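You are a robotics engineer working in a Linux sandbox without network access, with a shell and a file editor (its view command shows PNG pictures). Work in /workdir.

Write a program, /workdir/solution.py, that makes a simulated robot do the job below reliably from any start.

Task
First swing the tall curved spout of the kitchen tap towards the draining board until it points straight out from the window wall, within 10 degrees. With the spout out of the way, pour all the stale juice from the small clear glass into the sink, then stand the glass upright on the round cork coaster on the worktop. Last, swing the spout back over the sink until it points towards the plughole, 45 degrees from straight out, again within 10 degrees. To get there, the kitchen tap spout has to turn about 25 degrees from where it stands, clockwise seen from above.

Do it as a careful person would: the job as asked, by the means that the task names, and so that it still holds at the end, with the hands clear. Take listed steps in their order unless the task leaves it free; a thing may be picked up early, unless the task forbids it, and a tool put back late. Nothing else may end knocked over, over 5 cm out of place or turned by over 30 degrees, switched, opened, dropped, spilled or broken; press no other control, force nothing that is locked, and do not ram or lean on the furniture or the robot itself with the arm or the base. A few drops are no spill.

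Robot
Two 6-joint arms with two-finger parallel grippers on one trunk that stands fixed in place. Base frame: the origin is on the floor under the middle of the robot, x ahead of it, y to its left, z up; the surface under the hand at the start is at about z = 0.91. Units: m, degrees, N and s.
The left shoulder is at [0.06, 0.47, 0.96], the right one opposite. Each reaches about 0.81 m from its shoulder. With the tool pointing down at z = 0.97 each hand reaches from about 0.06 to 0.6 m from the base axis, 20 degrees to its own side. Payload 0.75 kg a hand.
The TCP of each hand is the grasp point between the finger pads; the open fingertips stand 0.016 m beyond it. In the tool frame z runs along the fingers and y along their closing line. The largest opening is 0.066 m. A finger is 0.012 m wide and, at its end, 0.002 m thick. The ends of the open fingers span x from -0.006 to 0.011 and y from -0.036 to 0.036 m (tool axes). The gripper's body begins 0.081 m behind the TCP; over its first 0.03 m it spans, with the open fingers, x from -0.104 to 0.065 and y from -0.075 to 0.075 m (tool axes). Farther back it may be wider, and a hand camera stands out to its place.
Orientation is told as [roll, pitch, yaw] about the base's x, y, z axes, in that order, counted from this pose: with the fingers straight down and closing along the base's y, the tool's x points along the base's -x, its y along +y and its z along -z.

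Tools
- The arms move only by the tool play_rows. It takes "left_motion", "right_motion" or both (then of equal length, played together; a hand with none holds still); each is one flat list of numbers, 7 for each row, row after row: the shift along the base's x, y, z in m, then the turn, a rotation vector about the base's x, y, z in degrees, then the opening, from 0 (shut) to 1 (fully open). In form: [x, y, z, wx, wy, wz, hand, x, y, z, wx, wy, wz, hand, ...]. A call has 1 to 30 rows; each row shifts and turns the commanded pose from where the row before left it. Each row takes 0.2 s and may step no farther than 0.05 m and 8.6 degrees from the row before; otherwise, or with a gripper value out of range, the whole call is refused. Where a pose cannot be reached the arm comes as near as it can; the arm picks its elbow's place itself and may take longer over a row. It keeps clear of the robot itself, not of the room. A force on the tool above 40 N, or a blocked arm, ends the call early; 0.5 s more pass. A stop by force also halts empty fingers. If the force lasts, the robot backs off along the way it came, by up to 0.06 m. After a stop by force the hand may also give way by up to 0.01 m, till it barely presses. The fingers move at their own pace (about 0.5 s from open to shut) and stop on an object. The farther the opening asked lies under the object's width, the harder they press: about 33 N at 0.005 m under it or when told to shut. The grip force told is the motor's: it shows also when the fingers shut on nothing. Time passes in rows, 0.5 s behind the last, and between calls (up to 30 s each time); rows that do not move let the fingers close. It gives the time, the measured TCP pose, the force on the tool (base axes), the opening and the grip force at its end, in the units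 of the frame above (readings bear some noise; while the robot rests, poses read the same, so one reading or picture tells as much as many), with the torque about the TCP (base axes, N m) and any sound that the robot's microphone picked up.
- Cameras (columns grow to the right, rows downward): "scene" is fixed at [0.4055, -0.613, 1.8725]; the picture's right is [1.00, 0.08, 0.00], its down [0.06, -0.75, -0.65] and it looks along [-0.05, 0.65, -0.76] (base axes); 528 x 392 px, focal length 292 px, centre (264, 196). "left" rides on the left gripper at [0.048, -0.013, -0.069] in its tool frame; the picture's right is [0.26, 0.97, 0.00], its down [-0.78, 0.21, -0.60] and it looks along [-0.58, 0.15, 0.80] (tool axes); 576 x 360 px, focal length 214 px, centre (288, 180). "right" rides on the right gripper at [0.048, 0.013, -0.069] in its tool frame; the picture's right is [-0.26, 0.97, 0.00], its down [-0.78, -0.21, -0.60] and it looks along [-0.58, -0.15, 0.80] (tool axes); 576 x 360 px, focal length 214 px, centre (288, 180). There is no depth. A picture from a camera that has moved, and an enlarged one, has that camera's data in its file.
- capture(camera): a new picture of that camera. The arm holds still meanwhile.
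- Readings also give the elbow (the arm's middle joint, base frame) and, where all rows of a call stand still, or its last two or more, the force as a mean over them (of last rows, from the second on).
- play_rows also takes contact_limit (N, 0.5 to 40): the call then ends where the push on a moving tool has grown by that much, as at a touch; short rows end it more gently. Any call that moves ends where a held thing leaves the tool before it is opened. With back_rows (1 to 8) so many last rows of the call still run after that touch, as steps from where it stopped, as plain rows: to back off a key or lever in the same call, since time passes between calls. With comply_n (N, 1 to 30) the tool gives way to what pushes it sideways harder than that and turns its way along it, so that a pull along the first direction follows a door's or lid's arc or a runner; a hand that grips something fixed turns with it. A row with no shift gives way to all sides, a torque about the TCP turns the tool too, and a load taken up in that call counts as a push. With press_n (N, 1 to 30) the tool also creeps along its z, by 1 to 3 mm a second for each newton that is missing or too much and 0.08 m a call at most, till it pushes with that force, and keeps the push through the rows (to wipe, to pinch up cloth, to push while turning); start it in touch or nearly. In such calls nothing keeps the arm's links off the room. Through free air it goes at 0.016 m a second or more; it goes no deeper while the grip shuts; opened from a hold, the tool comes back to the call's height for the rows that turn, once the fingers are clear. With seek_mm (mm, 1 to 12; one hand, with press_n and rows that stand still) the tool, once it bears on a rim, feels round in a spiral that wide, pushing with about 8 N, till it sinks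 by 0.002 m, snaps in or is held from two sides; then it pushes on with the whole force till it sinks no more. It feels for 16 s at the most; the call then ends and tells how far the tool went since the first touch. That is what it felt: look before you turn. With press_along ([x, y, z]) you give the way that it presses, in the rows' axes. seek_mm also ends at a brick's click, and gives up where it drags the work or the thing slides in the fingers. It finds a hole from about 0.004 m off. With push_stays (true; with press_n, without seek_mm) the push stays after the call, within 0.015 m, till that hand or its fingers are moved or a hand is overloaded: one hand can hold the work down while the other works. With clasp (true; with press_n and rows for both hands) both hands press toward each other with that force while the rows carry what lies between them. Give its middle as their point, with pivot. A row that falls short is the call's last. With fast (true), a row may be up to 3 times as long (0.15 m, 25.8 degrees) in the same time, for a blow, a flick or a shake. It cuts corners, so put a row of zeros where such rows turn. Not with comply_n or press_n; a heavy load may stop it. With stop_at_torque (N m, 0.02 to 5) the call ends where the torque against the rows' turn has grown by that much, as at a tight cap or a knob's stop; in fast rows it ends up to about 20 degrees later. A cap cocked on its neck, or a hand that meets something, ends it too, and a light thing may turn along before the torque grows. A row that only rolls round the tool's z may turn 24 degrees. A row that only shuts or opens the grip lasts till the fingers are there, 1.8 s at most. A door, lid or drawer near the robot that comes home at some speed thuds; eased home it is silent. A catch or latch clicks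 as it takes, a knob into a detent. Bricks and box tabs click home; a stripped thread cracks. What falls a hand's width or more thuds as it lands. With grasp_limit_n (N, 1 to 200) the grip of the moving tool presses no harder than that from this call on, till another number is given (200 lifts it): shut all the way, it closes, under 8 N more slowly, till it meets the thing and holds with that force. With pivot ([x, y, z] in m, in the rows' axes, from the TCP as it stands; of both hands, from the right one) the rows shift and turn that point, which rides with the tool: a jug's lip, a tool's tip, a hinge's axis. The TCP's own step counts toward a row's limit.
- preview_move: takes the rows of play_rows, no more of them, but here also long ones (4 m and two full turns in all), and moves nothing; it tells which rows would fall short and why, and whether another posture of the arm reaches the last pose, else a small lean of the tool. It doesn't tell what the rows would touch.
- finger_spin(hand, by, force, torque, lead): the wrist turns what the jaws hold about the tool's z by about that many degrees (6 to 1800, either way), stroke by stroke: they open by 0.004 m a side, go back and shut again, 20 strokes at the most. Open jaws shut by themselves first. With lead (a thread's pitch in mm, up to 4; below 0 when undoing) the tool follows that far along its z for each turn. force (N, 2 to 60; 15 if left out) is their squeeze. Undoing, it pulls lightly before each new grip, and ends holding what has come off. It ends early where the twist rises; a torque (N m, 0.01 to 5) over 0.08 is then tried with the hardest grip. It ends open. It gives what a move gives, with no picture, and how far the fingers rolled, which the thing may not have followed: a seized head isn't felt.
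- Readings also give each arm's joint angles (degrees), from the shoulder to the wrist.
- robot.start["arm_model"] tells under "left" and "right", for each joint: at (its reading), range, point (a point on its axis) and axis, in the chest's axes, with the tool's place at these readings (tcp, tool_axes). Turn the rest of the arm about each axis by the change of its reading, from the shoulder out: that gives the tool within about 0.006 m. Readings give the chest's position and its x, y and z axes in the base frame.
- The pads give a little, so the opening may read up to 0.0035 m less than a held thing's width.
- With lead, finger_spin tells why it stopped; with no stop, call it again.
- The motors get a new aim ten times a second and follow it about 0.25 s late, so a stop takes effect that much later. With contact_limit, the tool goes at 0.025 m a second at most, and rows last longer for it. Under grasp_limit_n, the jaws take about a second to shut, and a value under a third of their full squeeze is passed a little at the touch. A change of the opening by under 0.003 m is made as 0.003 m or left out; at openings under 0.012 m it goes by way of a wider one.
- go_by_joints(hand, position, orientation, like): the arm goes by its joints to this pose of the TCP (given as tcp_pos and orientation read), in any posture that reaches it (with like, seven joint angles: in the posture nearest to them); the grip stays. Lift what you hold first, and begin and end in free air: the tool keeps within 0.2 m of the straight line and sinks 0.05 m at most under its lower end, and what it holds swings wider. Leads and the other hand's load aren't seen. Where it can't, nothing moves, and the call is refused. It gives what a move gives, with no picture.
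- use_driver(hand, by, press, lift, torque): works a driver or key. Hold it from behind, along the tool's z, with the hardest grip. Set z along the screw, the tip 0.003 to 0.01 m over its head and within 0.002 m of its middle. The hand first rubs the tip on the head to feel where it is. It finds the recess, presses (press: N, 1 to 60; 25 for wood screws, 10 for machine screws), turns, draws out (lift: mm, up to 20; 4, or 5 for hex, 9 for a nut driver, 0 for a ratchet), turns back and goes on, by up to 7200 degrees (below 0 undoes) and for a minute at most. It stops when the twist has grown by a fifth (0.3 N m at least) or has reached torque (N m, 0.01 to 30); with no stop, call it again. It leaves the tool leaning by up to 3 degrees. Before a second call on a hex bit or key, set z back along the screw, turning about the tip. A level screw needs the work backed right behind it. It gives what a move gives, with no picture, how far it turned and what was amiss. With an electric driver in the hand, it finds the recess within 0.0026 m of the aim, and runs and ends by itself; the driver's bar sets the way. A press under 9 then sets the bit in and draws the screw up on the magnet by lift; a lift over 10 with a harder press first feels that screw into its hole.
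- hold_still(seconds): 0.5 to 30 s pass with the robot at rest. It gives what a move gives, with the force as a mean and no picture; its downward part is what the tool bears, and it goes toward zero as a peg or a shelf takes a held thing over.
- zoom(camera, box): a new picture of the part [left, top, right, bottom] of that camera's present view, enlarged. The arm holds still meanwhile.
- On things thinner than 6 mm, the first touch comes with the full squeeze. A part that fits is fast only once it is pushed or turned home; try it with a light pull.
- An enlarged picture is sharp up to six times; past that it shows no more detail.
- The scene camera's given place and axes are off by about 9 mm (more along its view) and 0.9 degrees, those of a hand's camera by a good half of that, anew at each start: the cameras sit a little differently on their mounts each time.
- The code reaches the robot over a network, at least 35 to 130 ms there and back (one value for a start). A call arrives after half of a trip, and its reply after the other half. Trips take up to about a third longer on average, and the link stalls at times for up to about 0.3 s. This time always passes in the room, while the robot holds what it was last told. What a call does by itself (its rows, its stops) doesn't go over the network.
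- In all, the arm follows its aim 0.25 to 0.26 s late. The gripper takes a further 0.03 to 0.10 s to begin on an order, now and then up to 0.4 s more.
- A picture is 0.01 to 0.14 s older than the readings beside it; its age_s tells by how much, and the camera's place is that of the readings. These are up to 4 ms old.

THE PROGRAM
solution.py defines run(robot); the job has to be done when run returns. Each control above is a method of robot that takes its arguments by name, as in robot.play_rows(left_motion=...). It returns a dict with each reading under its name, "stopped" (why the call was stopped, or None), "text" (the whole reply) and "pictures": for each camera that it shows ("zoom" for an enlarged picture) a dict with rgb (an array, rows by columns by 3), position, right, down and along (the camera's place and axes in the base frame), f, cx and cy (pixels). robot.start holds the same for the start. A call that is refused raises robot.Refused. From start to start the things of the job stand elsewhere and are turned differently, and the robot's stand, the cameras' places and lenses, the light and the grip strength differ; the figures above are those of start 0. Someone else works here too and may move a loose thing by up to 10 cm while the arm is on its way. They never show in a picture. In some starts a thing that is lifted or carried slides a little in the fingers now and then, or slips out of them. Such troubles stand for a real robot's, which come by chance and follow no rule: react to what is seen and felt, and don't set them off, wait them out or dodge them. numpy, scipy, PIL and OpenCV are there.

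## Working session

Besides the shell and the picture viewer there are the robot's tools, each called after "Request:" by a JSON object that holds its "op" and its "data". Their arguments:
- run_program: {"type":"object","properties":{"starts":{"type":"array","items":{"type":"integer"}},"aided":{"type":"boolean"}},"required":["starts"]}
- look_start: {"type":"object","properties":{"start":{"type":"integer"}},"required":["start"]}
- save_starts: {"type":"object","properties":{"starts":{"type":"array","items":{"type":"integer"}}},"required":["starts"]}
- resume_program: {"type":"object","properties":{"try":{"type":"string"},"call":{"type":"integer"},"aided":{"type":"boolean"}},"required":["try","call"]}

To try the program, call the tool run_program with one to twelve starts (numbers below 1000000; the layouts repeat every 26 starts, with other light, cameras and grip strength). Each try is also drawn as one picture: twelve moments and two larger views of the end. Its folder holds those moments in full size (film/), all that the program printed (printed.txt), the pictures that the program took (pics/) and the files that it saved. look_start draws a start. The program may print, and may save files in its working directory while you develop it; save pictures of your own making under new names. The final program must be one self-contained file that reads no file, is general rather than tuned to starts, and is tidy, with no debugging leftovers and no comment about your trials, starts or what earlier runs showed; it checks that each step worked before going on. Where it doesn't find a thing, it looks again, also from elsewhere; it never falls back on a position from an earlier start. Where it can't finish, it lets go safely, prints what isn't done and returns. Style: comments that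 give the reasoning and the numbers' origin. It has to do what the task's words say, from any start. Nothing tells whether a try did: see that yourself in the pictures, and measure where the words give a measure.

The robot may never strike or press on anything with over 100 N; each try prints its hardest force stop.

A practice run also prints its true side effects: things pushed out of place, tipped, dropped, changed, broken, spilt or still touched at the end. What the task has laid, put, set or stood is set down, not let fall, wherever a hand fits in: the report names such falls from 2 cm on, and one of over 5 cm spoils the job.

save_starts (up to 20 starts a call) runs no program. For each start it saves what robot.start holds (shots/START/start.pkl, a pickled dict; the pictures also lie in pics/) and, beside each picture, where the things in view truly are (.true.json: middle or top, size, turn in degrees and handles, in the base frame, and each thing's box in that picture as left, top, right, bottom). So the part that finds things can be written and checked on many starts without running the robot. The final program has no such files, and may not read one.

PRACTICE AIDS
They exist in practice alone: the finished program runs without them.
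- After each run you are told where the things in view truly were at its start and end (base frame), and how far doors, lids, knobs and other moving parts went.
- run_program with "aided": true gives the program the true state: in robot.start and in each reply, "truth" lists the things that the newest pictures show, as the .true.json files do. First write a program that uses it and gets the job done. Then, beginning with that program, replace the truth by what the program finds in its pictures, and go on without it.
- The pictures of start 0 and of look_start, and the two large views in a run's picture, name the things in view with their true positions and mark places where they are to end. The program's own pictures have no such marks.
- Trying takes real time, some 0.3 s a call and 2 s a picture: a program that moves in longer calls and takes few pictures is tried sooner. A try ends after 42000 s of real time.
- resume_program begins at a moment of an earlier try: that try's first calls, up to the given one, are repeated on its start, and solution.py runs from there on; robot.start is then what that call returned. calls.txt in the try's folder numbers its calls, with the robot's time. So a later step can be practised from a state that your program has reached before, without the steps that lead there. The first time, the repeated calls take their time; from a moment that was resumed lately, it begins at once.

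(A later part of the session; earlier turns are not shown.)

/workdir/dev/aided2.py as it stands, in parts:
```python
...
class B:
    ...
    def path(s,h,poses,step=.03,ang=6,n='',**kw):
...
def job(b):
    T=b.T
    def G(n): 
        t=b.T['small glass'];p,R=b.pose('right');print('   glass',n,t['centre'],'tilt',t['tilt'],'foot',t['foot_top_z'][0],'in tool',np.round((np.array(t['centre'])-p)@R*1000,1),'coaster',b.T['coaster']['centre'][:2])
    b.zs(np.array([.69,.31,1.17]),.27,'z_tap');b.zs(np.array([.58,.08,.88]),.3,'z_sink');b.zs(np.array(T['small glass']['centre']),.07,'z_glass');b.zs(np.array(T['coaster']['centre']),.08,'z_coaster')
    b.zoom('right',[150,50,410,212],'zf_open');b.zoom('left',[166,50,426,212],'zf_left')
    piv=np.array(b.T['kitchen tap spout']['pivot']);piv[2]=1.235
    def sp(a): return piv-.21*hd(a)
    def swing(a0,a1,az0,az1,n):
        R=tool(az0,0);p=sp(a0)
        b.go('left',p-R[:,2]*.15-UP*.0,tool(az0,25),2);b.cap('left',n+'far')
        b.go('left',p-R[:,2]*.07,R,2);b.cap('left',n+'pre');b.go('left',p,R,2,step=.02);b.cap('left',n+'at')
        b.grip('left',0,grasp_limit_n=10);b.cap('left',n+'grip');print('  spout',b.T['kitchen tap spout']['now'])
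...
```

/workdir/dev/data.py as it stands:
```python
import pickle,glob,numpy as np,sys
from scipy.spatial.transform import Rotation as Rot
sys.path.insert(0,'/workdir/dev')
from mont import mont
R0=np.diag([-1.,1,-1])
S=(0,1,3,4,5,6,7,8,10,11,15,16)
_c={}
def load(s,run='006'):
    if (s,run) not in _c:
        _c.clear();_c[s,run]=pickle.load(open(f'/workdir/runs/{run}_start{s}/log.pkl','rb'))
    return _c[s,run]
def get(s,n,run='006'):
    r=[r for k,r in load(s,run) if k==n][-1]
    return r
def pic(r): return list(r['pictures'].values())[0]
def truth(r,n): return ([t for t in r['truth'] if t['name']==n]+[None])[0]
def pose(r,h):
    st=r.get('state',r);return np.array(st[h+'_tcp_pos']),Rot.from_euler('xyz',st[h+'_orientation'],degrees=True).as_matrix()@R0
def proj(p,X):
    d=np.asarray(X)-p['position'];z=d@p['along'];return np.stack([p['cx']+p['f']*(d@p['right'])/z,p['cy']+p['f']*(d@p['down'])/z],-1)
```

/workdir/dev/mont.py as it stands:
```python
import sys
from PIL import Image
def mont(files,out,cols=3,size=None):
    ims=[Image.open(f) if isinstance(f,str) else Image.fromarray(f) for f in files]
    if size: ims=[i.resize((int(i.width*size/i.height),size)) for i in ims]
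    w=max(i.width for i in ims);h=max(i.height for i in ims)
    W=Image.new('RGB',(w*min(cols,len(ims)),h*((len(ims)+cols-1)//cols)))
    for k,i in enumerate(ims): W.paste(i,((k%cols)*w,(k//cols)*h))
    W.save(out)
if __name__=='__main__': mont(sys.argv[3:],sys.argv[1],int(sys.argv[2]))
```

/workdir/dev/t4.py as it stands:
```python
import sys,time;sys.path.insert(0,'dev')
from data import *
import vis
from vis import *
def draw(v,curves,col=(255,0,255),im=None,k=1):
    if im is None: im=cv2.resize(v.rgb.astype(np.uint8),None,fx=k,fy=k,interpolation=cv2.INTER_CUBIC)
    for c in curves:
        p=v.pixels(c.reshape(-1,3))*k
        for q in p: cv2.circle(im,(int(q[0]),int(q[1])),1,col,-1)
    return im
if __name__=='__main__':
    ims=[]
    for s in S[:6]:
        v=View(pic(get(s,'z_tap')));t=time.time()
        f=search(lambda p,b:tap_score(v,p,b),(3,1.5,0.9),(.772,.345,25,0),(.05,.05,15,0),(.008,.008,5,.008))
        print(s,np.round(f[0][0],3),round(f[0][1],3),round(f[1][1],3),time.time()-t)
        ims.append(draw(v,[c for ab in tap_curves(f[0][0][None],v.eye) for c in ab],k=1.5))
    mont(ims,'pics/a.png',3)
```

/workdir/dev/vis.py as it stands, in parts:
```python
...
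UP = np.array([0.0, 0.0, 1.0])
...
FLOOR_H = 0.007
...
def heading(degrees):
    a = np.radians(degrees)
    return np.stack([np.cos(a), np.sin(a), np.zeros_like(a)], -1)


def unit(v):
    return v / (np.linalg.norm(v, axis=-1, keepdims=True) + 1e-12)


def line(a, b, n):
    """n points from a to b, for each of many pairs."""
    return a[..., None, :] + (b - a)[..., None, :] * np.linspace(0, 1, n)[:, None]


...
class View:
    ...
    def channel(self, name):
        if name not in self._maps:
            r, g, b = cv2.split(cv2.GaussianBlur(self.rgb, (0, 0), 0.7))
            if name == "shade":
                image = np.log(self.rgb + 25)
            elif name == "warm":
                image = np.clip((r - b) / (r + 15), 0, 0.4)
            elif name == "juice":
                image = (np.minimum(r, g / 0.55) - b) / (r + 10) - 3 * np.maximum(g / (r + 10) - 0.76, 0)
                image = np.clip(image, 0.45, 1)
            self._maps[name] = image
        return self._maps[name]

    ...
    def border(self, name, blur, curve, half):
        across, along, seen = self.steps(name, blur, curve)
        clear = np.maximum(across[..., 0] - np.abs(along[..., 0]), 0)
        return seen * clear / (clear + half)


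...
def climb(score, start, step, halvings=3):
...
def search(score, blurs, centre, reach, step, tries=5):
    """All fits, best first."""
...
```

View /workdir/pics/a.png

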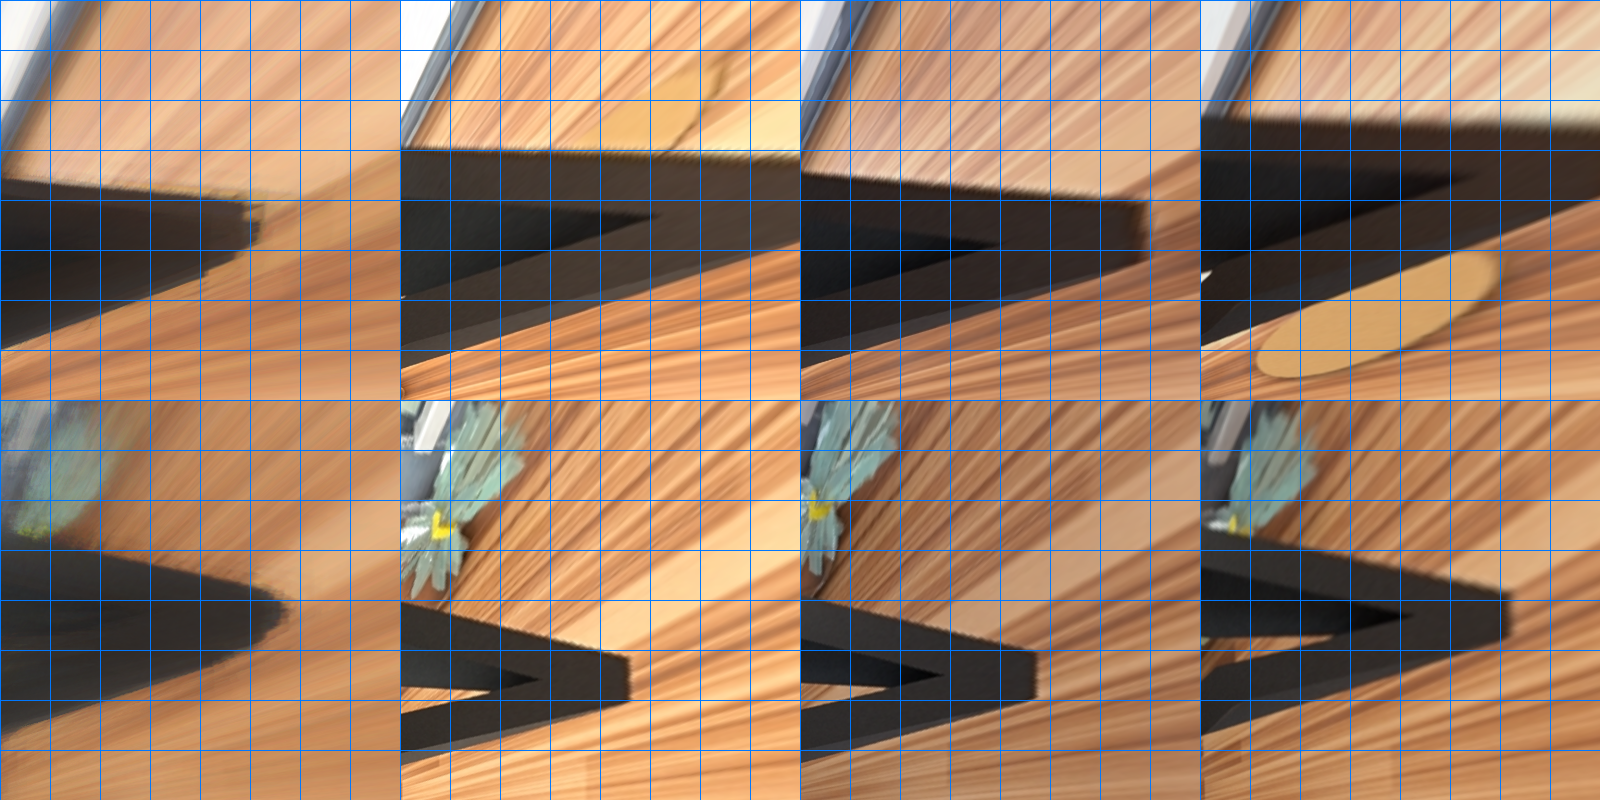

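```bash
cd /workdir && python - <<'EOF'
s=open('dev/vis.py').read()
s=s.replace('''            elif name == "warm":''','''            elif name == "dark":
                image = -np.log(r + g + b + 60)
            elif name == "warm":''')
open('dev/vis.py','w').write(s)
EOF
cat > dev/t9.py <<'EOF'
import sys,time;sys.path.insert(0,'dev')
from t4 import *
np.set_printoptions(suppress=True,linewidth=200,precision=4)
def outline(c):
    out=[]
    for sg,(lo,hi,k1,k2) in zip((1,-1),np.reshape(c,(2,4))):
        P=np.array([[lo-k1*.04,sg*.033,-.024],[lo,sg*.033,.016],[hi,sg*.033,.016],[hi+k2*.03,sg*.033,-.014]])
        if sg<0: P=P[::-1]
        out+=[line(P[i],P[i+1],9) for i in range(3)]
    return np.array(out)
def score(d,c,sh,b):
    v,p,R=d
    return v.border('dark',b,(outline(c)[None]-sh[:,None,None])@R.T+p,.5).mean((1,2))
D=[]
for s in range(40):
    st=pickle.load(open(f'shots/{s}/start.pkl','rb'));D.append((View(st['pictures']['right']),*pose(st,'right')))
c=np.array([-.0025,.0075,.15,.35]*2)
def fit(): return [search(lambda p,b:score(d,c,p,b),(3,1.5,.9),(0,0,0),(.016,.016,.02),(.002,.002,.004),3)[0] for d in D]
F=fit();print(np.mean([f[1] for f in F]))
for it in range(6):
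    for i in range(8):
        st=.0005 if i%4<2 else .02
        res=[]
        for k in (-1,0,1):
            cc=c.copy();cc[i]+=k*st/(1+it//3)
            res.append(np.mean([climb(lambda p:score(d,cc,p,1.2),f[0],(.0005,)*3,1)[1] for d,f in zip(D[:20],F)]))
        c[i]+=(np.argmax(res)-1)*st/(1+it//3)
    F=fit();P=np.array([f[0] for f in F]);print(c,np.mean([f[1] for f in F]),np.min([f[1] for f in F]),P.mean(0),P.std(0))
ims=[]
for d,f in list(zip(D,F))[:8]:
    v,p,R=d;ims.append(draw(v,[(outline(c)-f[0])@R.T+p],k=2)[150:450,300:850])
mont(ims,'pics/a.png',4)
EOF
python dev/t9.py
```

```text
0.08434956285915418
[-0.0025  0.008   0.13    0.37   -0.002   0.008   0.13    0.33  ] 0.09297033695043647 0.0467971216527501 [-0.0062  0.0041  0.0054] [0.0074 0.0075 0.0176]
[-0.0025  0.0085  0.13    0.37   -0.002   0.008   0.11    0.35  ] 0.09361802420488582 0.05052737435807162 [-0.0069  0.0037  0.004 ] [0.0073 0.0079 0.017 ]
[-0.0025  0.0085  0.13    0.39   -0.002   0.008   0.09    0.35  ] 0.09874376788579525 0.06637289973325156 [-0.0059  0.0055  0.001 ] [0.0066 0.0075 0.0166]
[-0.0023  0.0085  0.14    0.39   -0.002   0.008   0.08    0.36  ] 0.10078891148554832 0.06583034179989118 [-0.0072  0.006   0.0012] [0.0057 0.0063 0.0161]
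[-0.0023  0.0085  0.14    0.4    -0.002   0.0083  0.07    0.36  ] 0.10283498224899543 0.06830255517013119 [-0.0061  0.0074  0.0008] [0.0059 0.0071 0.015 ]
[-0.0025  0.0085  0.15    0.4    -0.002   0.0083  0.06    0.36  ] 0.10314057861748735 0.0657142108793944 [-0.0064  0.0069  0.0021] [0.0058 0.0052 0.0156]
```

View /workdir/pics/a.png

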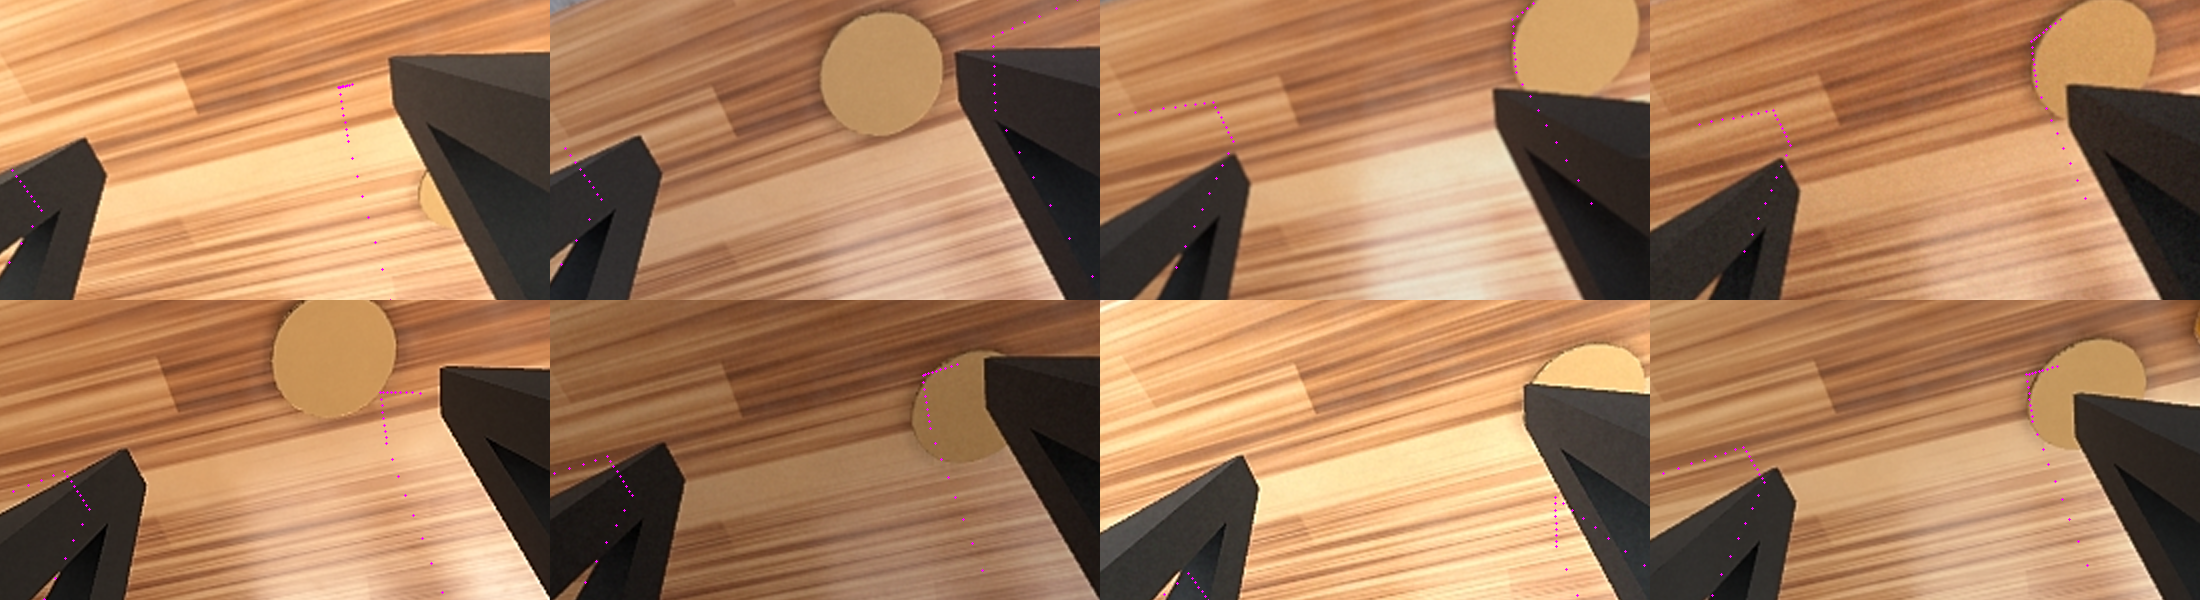

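```bash
cd /workdir && sed -i 's/if sg<0: P=P\[::-1\]/if sg>0: P=P[::-1]/; s/\[hi,sg\*.033,.016\],\[hi+k2\*.03,sg\*.033,-.014\]/[hi,sg*.033,.016],[hi+k1*.03,sg*(.033+k2*.03),-.014]/; s/c=np.array(\[-.0025,.0075,.15,.35\]\*2)/c=np.array([-.0025,.0075,.2,.2]*2)/' dev/t9.py && python dev/t9.py
```

```text
0.4300797637155146
[-0.002  0.008  0.22   0.22  -0.003  0.008  0.22   0.2  ] 0.46665347920561934 0.40577614550477614 [-0.0027 -0.0004  0.0006] [0.0043 0.003  0.0049]
[-0.0015  0.0085  0.22    0.24   -0.0025  0.008   0.24    0.18  ] 0.48266588722142717 0.42593626056194794 [-0.0024 -0.0003  0.0007] [0.0043 0.003  0.0049]
[-0.001   0.0085  0.24    0.26   -0.002   0.008   0.24    0.2   ] 0.4973012466643233 0.44230572342259816 [-0.0021 -0.0003  0.0006] [0.0043 0.003  0.0049]
[-0.0008  0.0083  0.25    0.27   -0.002   0.008   0.24    0.21  ] 0.5034347435180708 0.44988539498488606 [-0.002  -0.0003  0.0005] [0.0043 0.003  0.0049]
[-0.0005  0.0083  0.24    0.28   -0.0018  0.008   0.24    0.22  ] 0.5105773028410298 0.44073106725759587 [-0.002  -0.0003  0.0004] [0.0043 0.003  0.0049]
[-0.0003  0.0083  0.24    0.29   -0.0018  0.008   0.24    0.23  ] 0.5142319441070998 0.44751475021827 [-0.0019 -0.0003  0.0004] [0.0043 0.003  0.0049]
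```

View /workdir/pics/a.png

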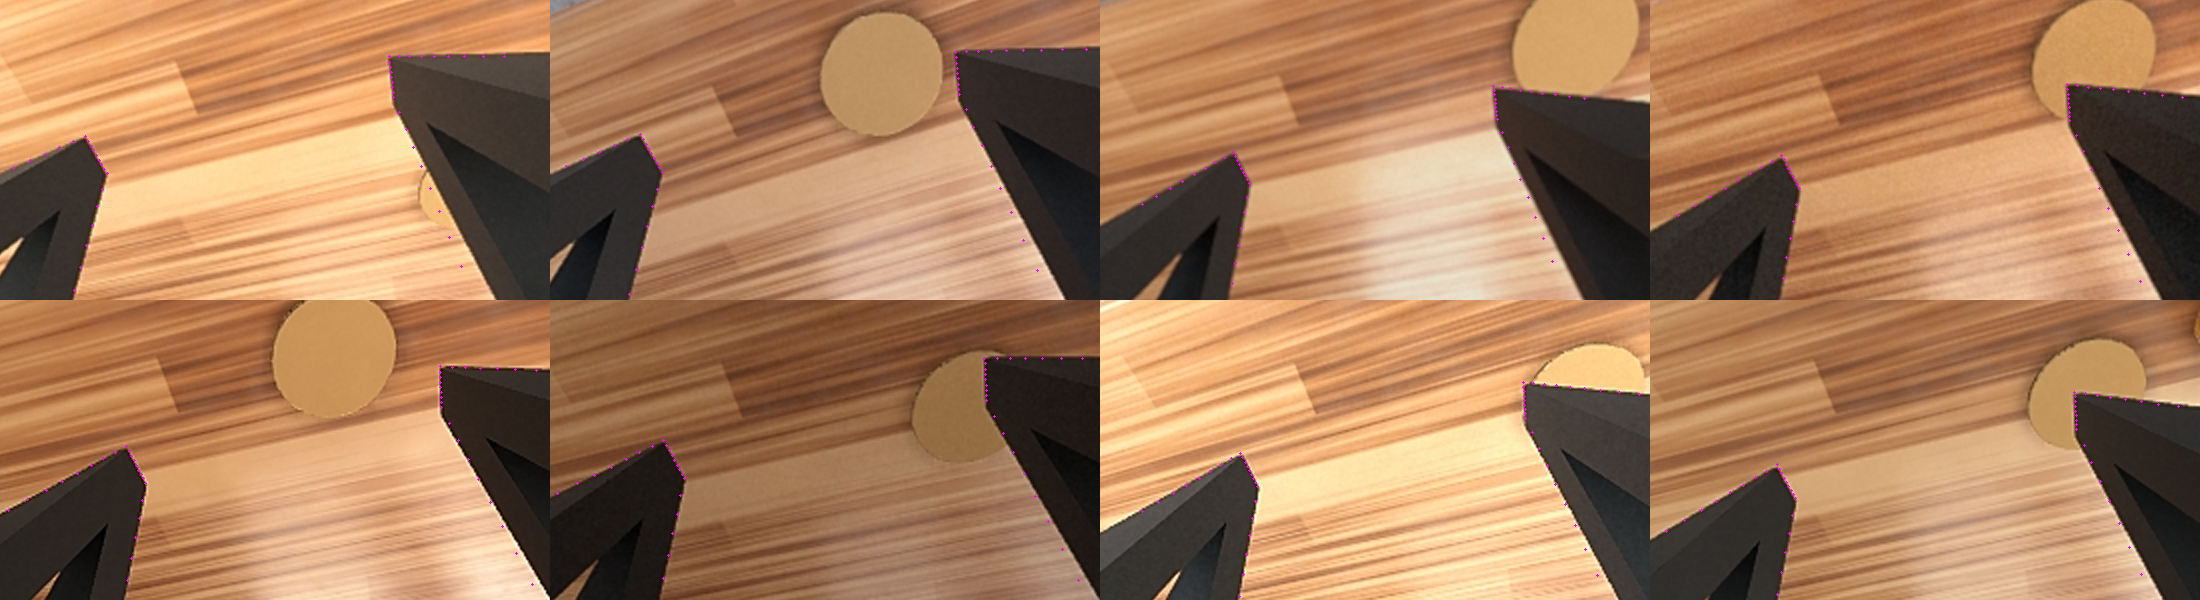

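```bash
cd /workdir && cat > dev/t9.py <<'EOF'
import sys,time;sys.path.insert(0,'dev')
from t4 import *
from scipy.optimize import minimize
np.set_printoptions(suppress=True,linewidth=200,precision=4)
def outline(c):
    out=[];lo,hi,a,b,e,f=c
    for sg in (1,-1):
        P=np.array([[lo-a*.03,sg*(.033+b*.03),-.014],[lo,sg*.033,.016],[hi,sg*.033,.016],[hi+e*.03,sg*(.033+f*.03),-.014]])
        if sg>0: P=P[::-1]
        out+=[line(P[i],P[i+1],9) for i in range(3)]
    return np.array(out)
def score(d,c,sh,b):
    v,p,R=d
    return v.border('dark',b,(outline(c)[None]-sh[:,None,None])@R.T+p,.5).mean((1,2))
D=[]
for s in range(40):
    st=pickle.load(open(f'shots/{s}/start.pkl','rb'));D.append((View(st['pictures']['right']),*pose(st,'right')))
c=np.array([.001,.010,.2,.05,.24,.25])
def fit(): return [search(lambda p,b:score(d,c,p,b),(3,1.5,.9),(0,0,0),(.016,.016,.02),(.002,.002,.004),3)[0] for d in D]
F=fit();print(np.mean([f[1] for f in F]))
sc=np.array([.0005,.0005,.03,.03,.03,.03])
for it in range(6):
    bl=2 if it<2 else 1.2
    r=minimize(lambda x:-np.mean([score(d,c+x*sc,f[0][None],bl) for d,f in zip(D,F)]),np.zeros(6),method='Powell',options=dict(xtol=.05,ftol=1e-4))
    c=c+r.x*sc
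    F=fit();P=np.array([f[0] for f in F]);print(c,np.mean([f[1] for f in F]),np.min([f[1] for f in F]),P.mean(0),P.std(0))
ims=[]
for d,f in list(zip(D,F))[:4]:
    v,p,R=d;ims.append(draw(v,[(outline(c)-f[0])@R.T+p],k=2)[150:450,300:850])
mont(ims,'pics/a.png',4)
EOF
python dev/t9.py
```

```text
0.43873273736845897
[0.0003 0.0096 0.3588 0.0971 0.1943 0.5387] 0.5695977591150149 0.5211142253221396 [ 0.0003 -0.0002  0.    ] [0.0045 0.003  0.005 ]
[0.0002 0.0095 0.3719 0.0985 0.1928 0.5492] 0.5713022243291136 0.5224087526549219 [ 0.0002 -0.0002  0.0001] [0.0045 0.003  0.005 ]
[0.     0.0096 0.3703 0.0985 0.1853 0.545 ] 0.57409231650879 0.526006451500696 [ 0.0002 -0.0002  0.0002] [0.0045 0.003  0.005 ]
[-0.      0.0096  0.37    0.0985  0.1853  0.5439] 0.5742826529514942 0.5265127263489601 [ 0.0001 -0.0002  0.0002] [0.0045 0.003  0.005 ]
[-0.      0.0096  0.3691  0.0984  0.1853  0.5422] 0.574336284592597 0.5270951820687378 [ 0.0001 -0.0002  0.0002] [0.0045 0.003  0.005 ]
[-0.      0.0096  0.3691  0.0985  0.1852  0.5416] 0.5743567855642694 0.5274879285673834 [ 0.0001 -0.0002  0.0002] [0.0045 0.003  0.005 ]
```

View /workdir/pics/a.png

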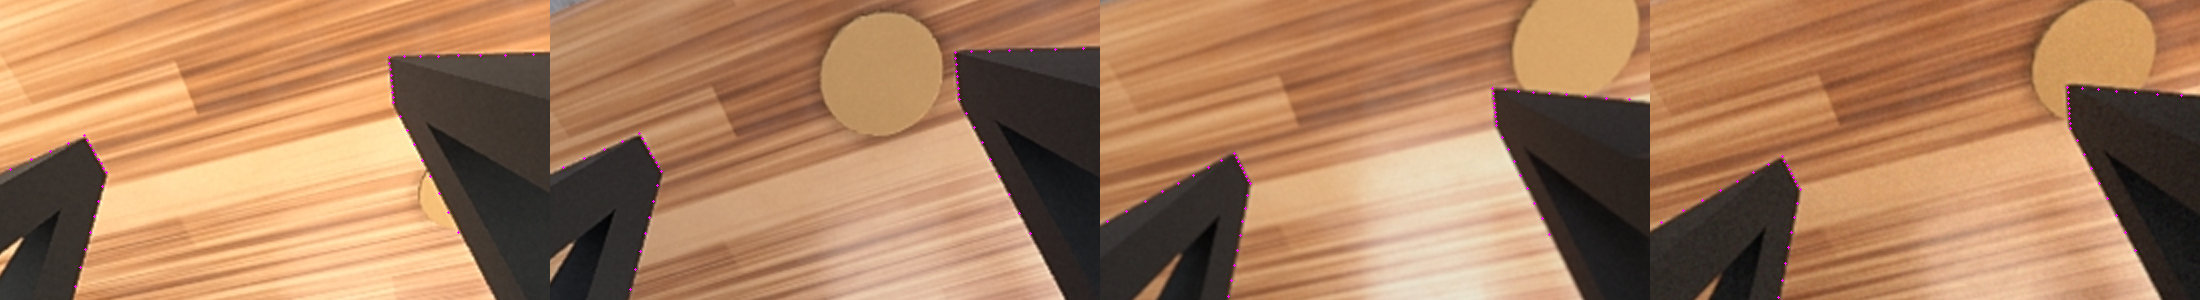

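```bash
cd /workdir && cat >> dev/vis.py <<'EOF'


def finger_outline():
    edges = []
    for side in (1, -1):
        corners = np.array([[-0.0111, 0.036, -0.014], [0, 0.033, 0.016], [0.0096, 0.033, 0.016], [0.0152, 0.0493, -0.014]])
        corners = (corners * (1, side, 1))[::-side]
        edges += [line(a, b, 9) for a, b in zip(corners, corners[1:])]
    return np.array(edges)


def camera_offset(view, position, axes):
    def score(shifts, blur):
        outline = finger_outline() - shifts[:, None, None]
        return view.border("dark", blur, position + outline @ axes.T, 0.5).mean((1, 2))
    return search(score, (3, 1.5, 0.9), (0, 0, 0), (0.016, 0.016, 0.02), (0.002, 0.002, 0.004), 3)[0]


JUICE_R, JUICE_TAPER = 0.0235, 0.06


def arc(middle, radius, start, end, n):
    return middle[:, None] + np.reshape(radius, (-1, 1, 1)) * heading(np.linspace(start, end, n, axis=-1))


def cone_outline(low, low_r, high, high_r, eye):
    """Edges of an upright cone, each with the cone to its left... """
    to_eye = eye - low
    facing = np.degrees(np.arctan2(to_eye[:, 1], to_eye[:, 0]))
    r_at_eye = low_r + (high_r - low_r) * to_eye[:, 2] / (high - low)[:, 2]
    half = np.degrees(np.arccos(np.clip(r_at_eye / np.hypot(to_eye[:, 0], to_eye[:, 1]), -1, 1)))
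    floor = arc(low, low_r, facing - half, facing + half, 15)
    near = arc(high, high_r, facing + half, facing - half, 15)
    far = arc(high, high_r, facing + half, facing - half + 360, 15)
    return floor, line(floor[:, -1], near[:, 0], 9), line(near[:, -1], floor[:, 0], 9), near, far


def juice_curves(poses, eye):
    foot, level = poses[:, :3], poses[:, 3]
    return cone_outline(foot + FLOOR_H * UP, JUICE_R, foot + level[:, None] * UP, JUICE_R + JUICE_TAPER * (level - FLOOR_H), eye)


def juice_score(view, poses, blur):
    floor, right, left, near, far = (view.border("juice", blur, c, 0.15).mean(1) for c in juice_curves(poses, view.eye))
    return (floor + right + left + 0.6 * np.maximum(near, far)) / 3.6
EOF
cat > dev/t10.py <<'EOF'
import sys,time;sys.path.insert(0,'dev')
from t4 import *
np.set_printoptions(suppress=True,linewidth=200,precision=1)
def cal(s):
    st=get(s,'start');return camera_offset(View(st['pictures']['right']),*pose(st,'right'))[0]
def hv(s,n,sh):
    r=get(s,n);v=View(pic(r));v.eye=v.eye+pose(r,'right')[1]@sh;return r,v
if __name__=='__main__':
  ims=[]
  for s in S:
    sh=cal(s);out=[]
    for n in ('g2','g3','g4'):
        r,v=hv(s,n,sh);t=time.time();g=np.array(truth(r,'small glass')['centre']);g[2]=.91
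        f=search(lambda p,b:juice_score(v,p,b),(4,2,1.2),(*g,.04),(.03,.03,.03,.016),(.004,.004,.004,.008),tries=4)
        R=pose(r,'right')[1];a=unit(R[:,2]*(1,1,0));M=np.c_[a,np.cross(UP,a),UP]
        out.append(f'{(f[0][0][:3]-g)@M*1000} {f[0][0][3]*1000:.0f} {f[0][1]:.2f}')
        if s in (0,3,7,11): ims.append(draw(v,juice_curves(f[0][0][None],v.eye),k=2,col=(0,0,255))[:450,300:850])
    print(s,' | '.join(out),round(time.time()-t,1))
  mont(ims,'pics/a.png',3)
EOF
python dev/t10.py
```

```text
0 [-5.2 -3.   1.1] 27 0.54 | [-6.  -2.9  1.9] 26 0.51 | [-4.4 -2.5  2. ] 36 0.42 0.3
1 [-0.3 12.7  8.9] 28 0.49 | [ 0.5 10.2  8.4] 30 0.45 | [1.4 6.9 6.9] 25 0.36 0.2
3 [-0.9  6.4  3.7] 30 0.54 | [-1.5  6.4  3.2] 32 0.51 | [-0.6  5.4  3.1] 29 0.42 0.2
4 [-6.5  4.2  0.8] 28 0.55 | [-4.5  4.5  0.9] 29 0.54 | [-4.4  5.7  2.6] 24 0.46 0.3
5 [-3.8  2.5  4.2] 29 0.56 | [-3.2  3.1  4.2] 30 0.53 | [-1.6  3.3  3.7] 37 0.46 0.2
6 [-4.2 -2.2 -1.6] 29 0.56 | [-3.8 -3.1 -0.4] 30 0.55 | [-0.8 -5.2 -2.4] 28 0.44 0.3
7 [-1.1 -0.5 -6. ] 28 0.56 | [-0.7  0.2 -4.3] 31 0.55 | [-1.8  1.2 -2.1] 26 0.46 0.2
8 [-6.   3.1  6.4] 32 0.56 | [-3.8  2.7  6.3] 35 0.53 | [-4.3  3.6  5.9] 36 0.47 0.2
10 [ -9.  -12.6  -0.1] 28 0.54 | [ -7.4 -11.9  -0.2] 32 0.50 | [ -6.2 -10.    1. ] 31 0.45 0.3
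11 [-3.2 -3.  -1.4] 28 0.55 | [-3.7 -2.9 -0.7] 30 0.53 | [-2.7 -2.5 -0.7] 37 0.46 0.3
15 [-2.4 -7.  -3.3] 28 0.59 | [-2.9 -6.7 -2.6] 31 0.58 | [-4.4 -5.7 -1.7] 28 0.54 0.2
16 [-10.7  -8.2  -4.8] 26 0.57 | [-7.9 -8.  -2.9] 27 0.56 | [ -7.  -16.1  -2.3] 26 0.53 0.2/workdir/dev/vis.py:227: RuntimeWarning: invalid value encountered in divide
  r_at_eye = low_r + (high_r - low_r) * to_eye[:, 2] / (high - low)[:, 2]
```

View /workdir/pics/a.png

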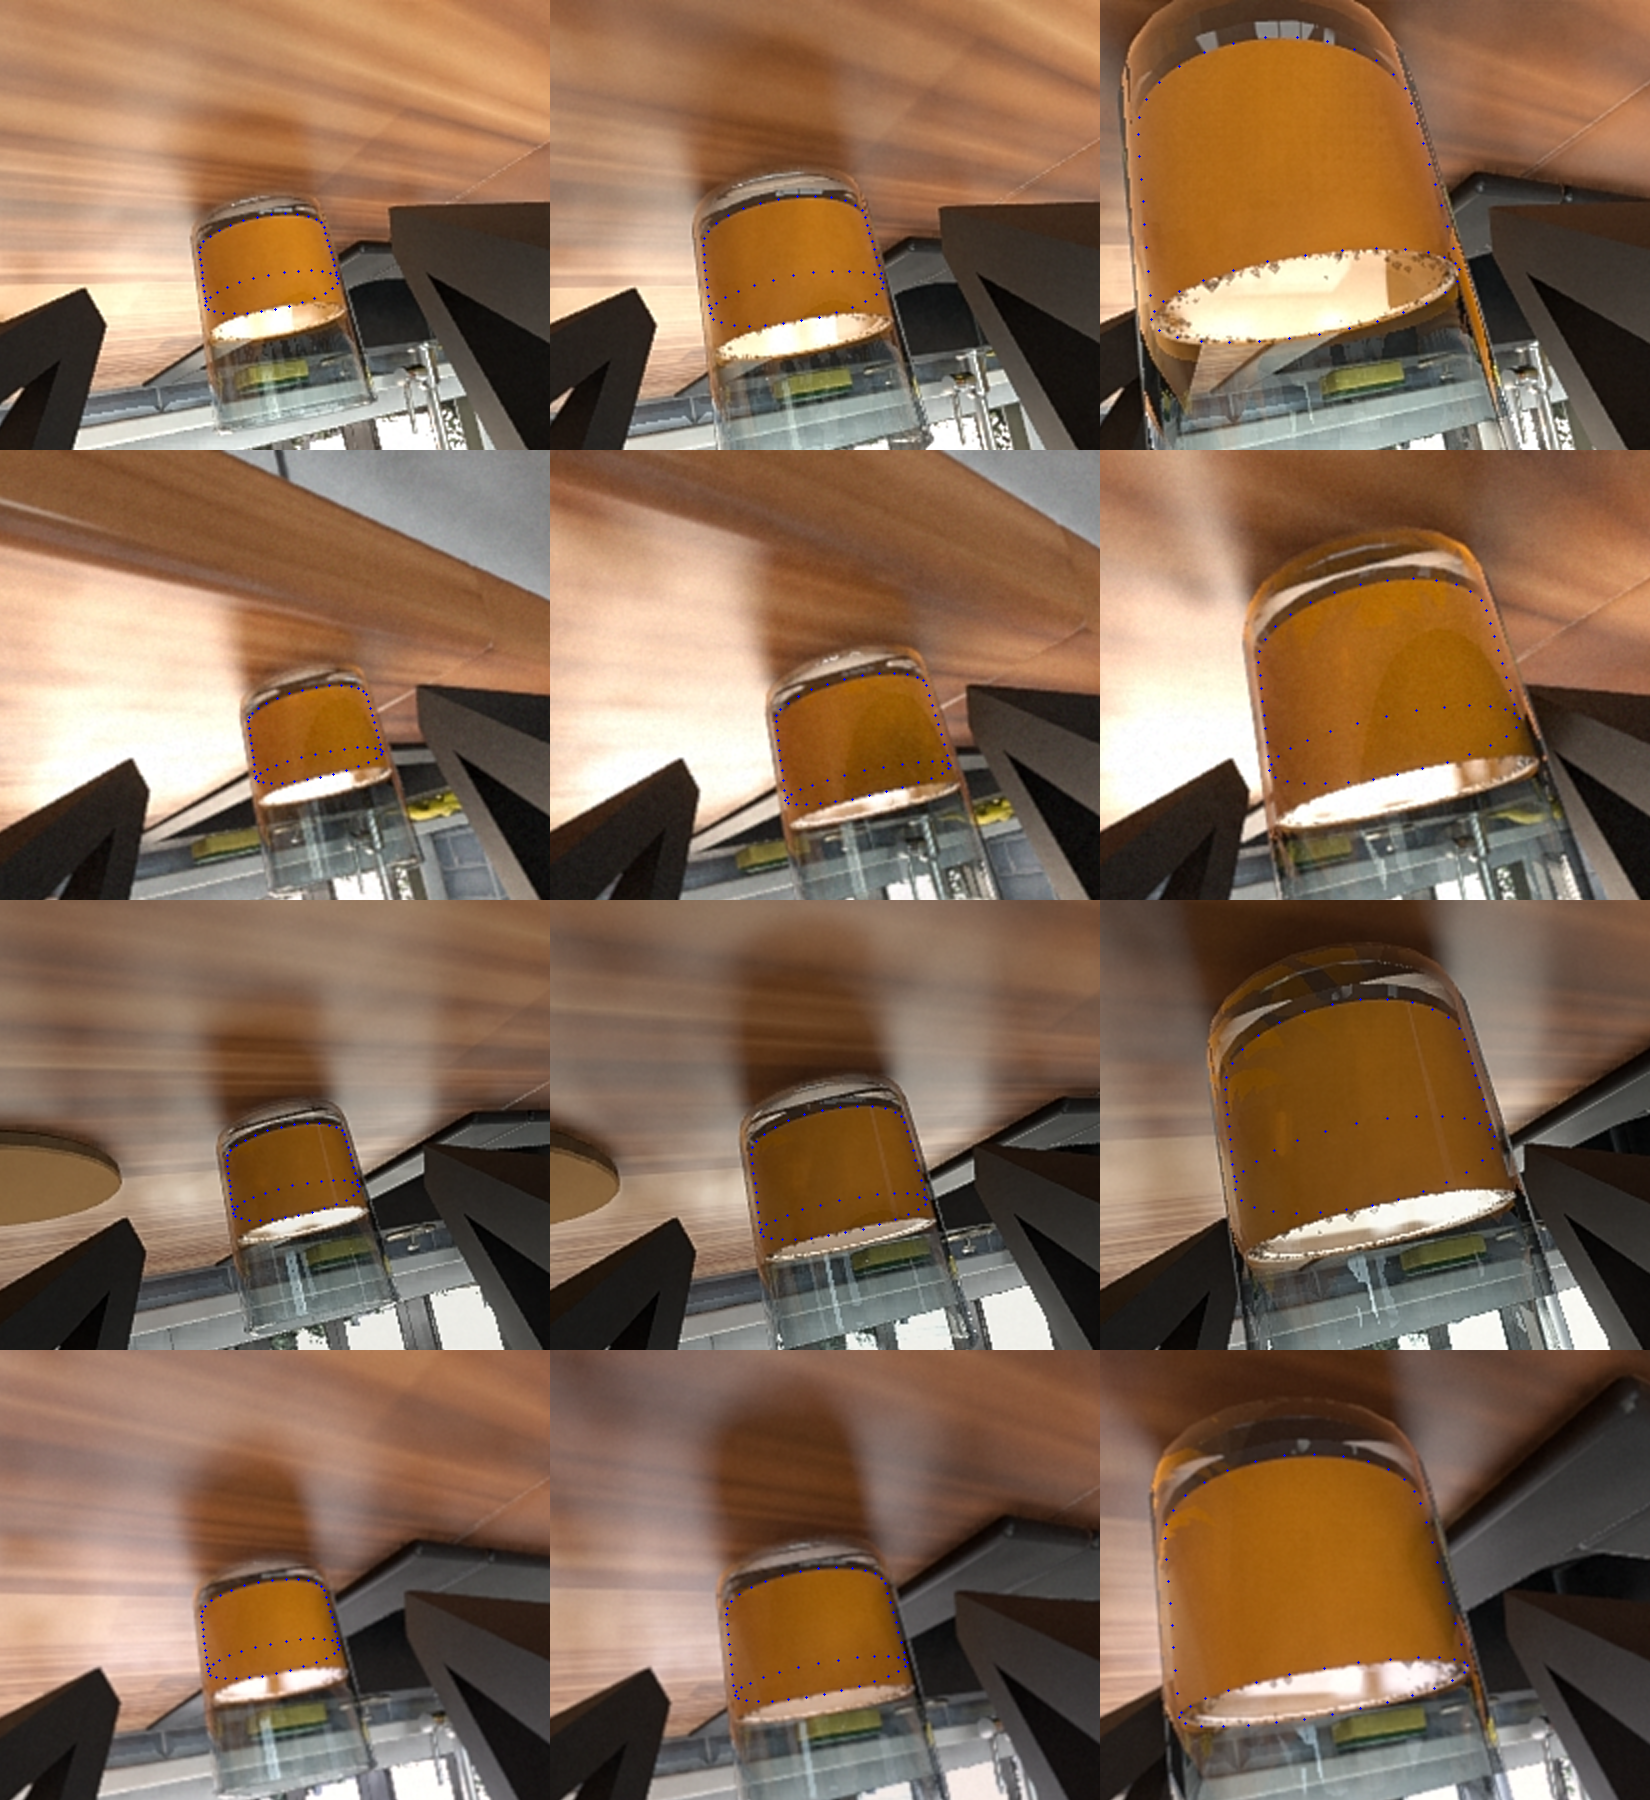

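```bash
cd /workdir && python -c "
import sys;sys.path.insert(0,'dev')
from data import *
ims=[]
for s in (0,3,7,11):
    ims+=[pic(get(s,n))['rgb'] for n in ('c1','c4','c5','end')]
mont(ims,'pics/a.png',4)
"
```

```text
(no output)
```

View /workdir/pics/a.png

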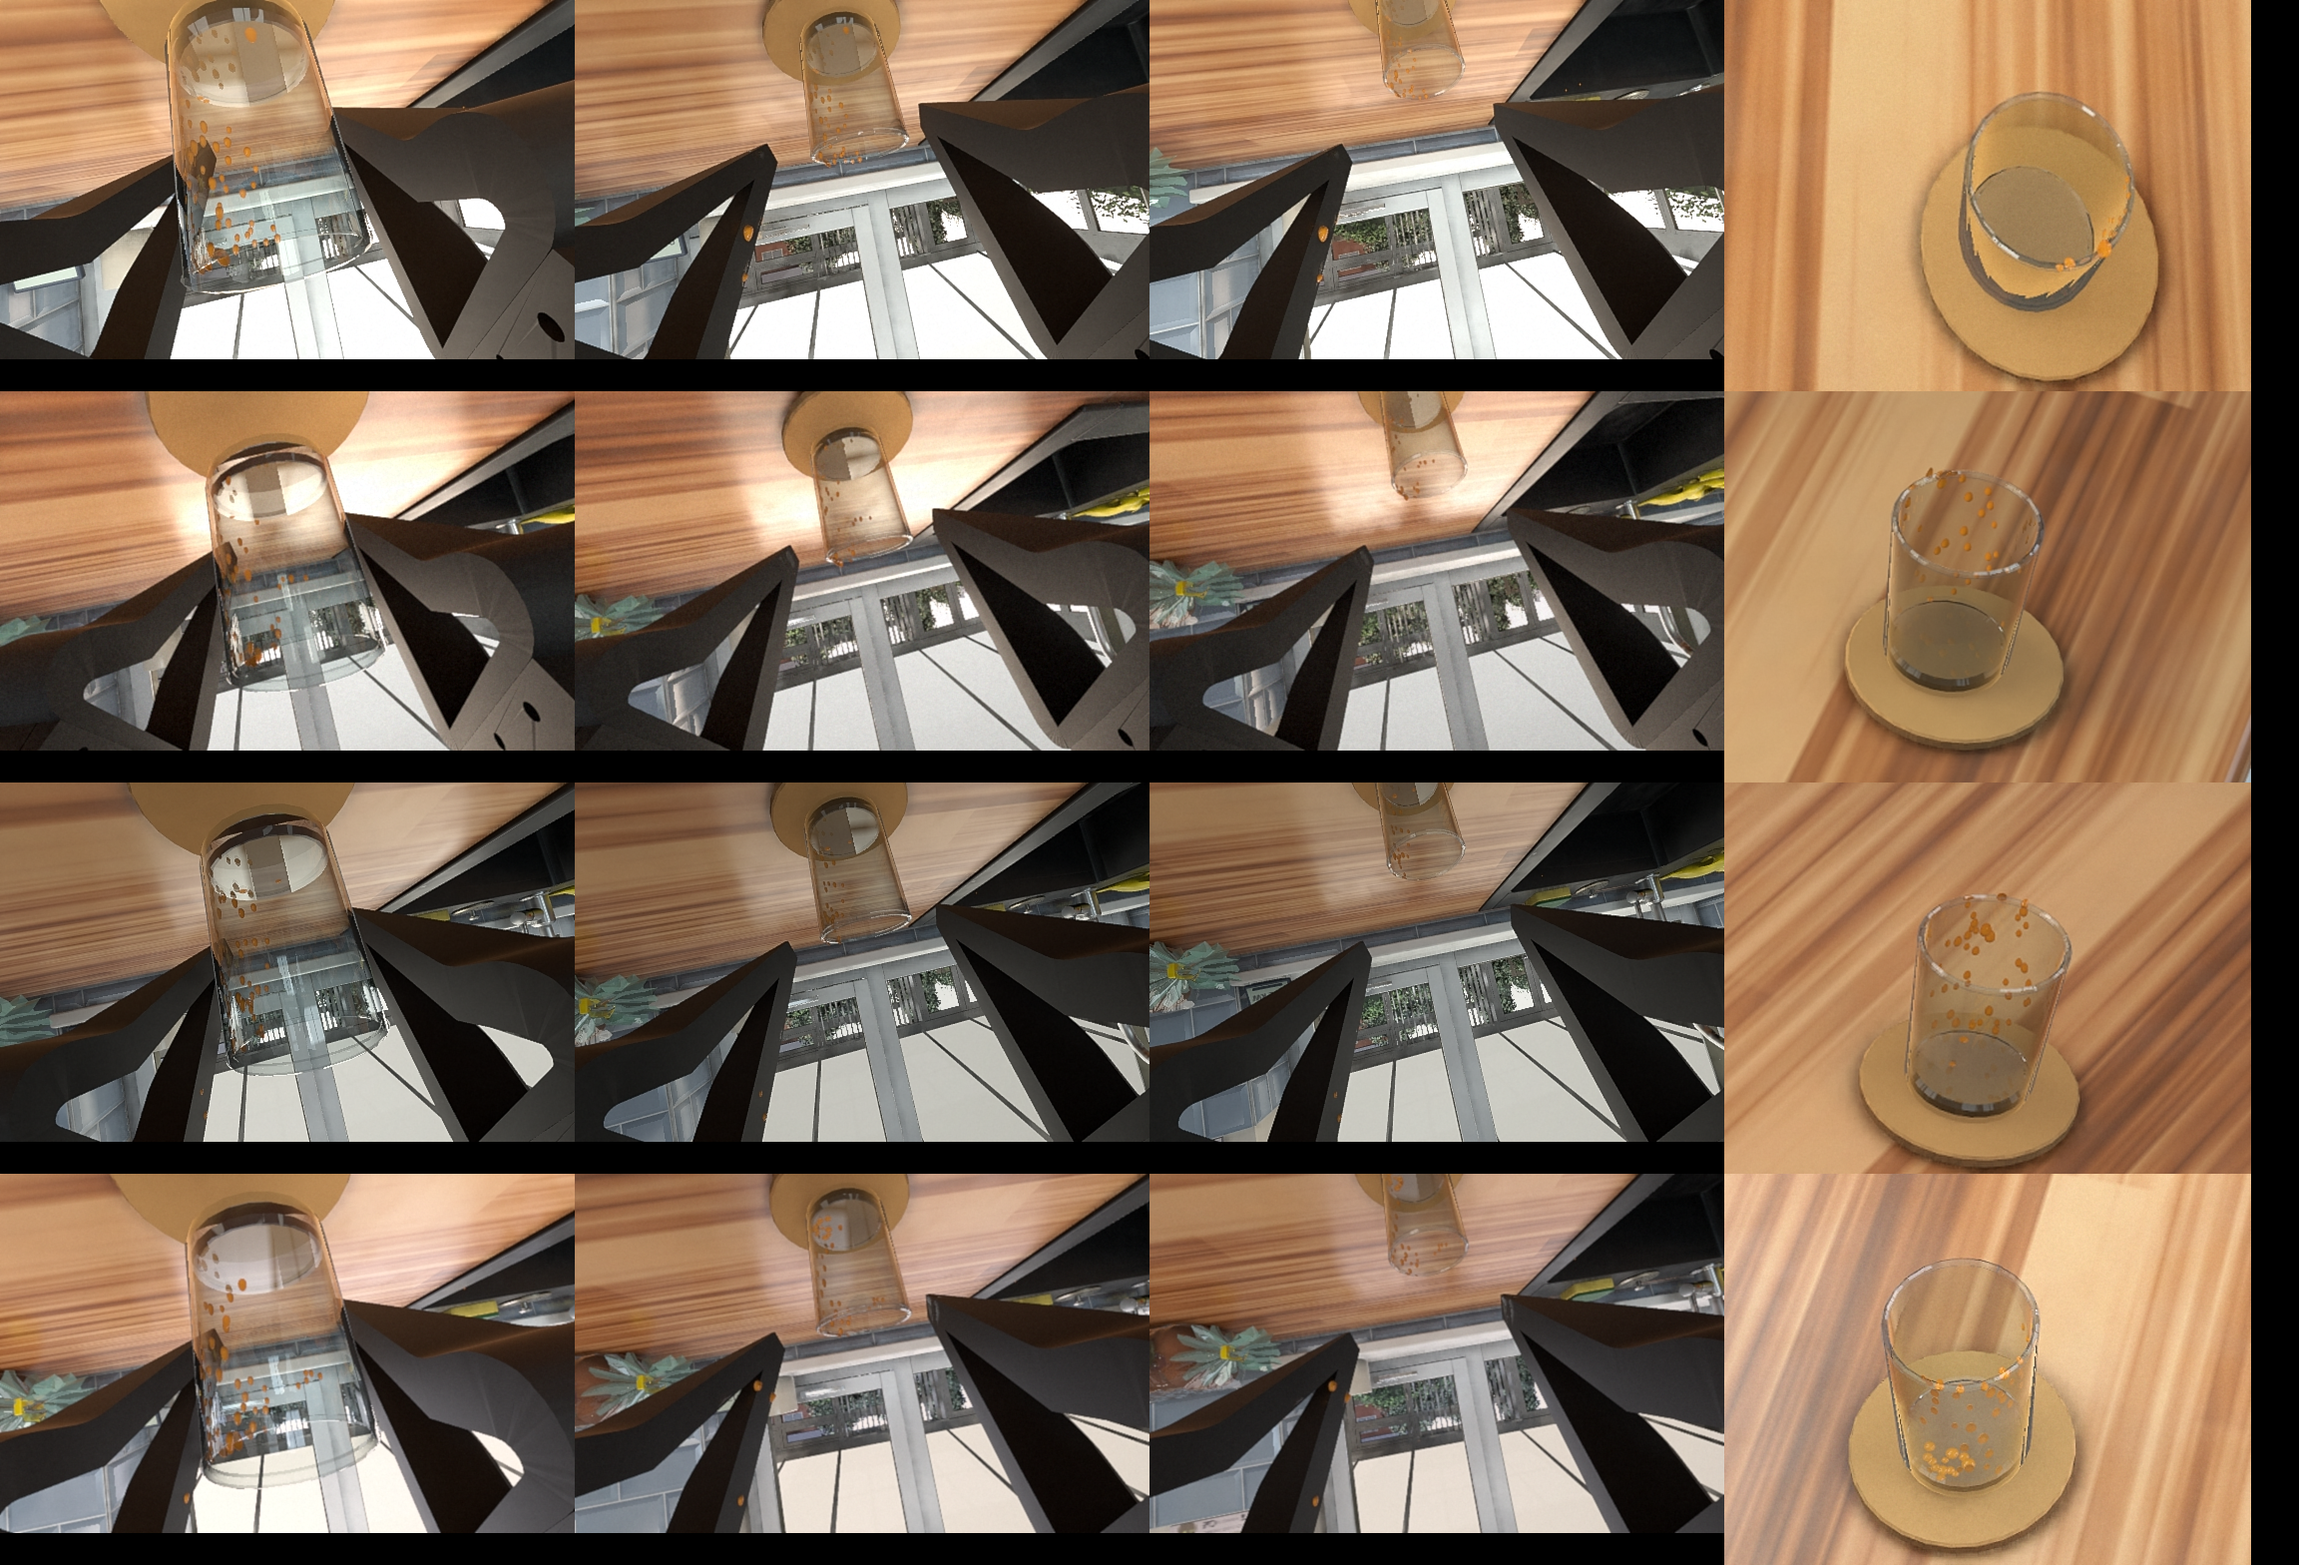

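```bash
cd /workdir && cat > dev/t11.py <<'EOF'
import sys;sys.path.insert(0,'dev')
from t4 import *
ims=[]
for s,n in ((0,'z_coaster'),(5,'z_coaster'),(7,'c1'),(10,'c1'),(0,'c4'),(11,'end')):
    rgb=pic(get(s,n))['rgb'];r,g,b=cv2.split(cv2.GaussianBlur(rgb.astype(np.float32),(0,0),1))
    hue=(g-b)/(r-b+10);sat=(r-b)/(r+10);cork=(2*g-r-b)/(r+10)
    f=lambda x,a,c:np.repeat(np.clip((x-a)/(c-a)*255,0,255).astype(np.uint8)[...,None],3,2)
    ims+=[rgb,f(hue,.2,.8),f(sat,0,.8),f(cork,-.15,.25)]
mont(ims,'pics/a.png',4,240)
EOF
python dev/t11.py
```

```text
(no output)
```

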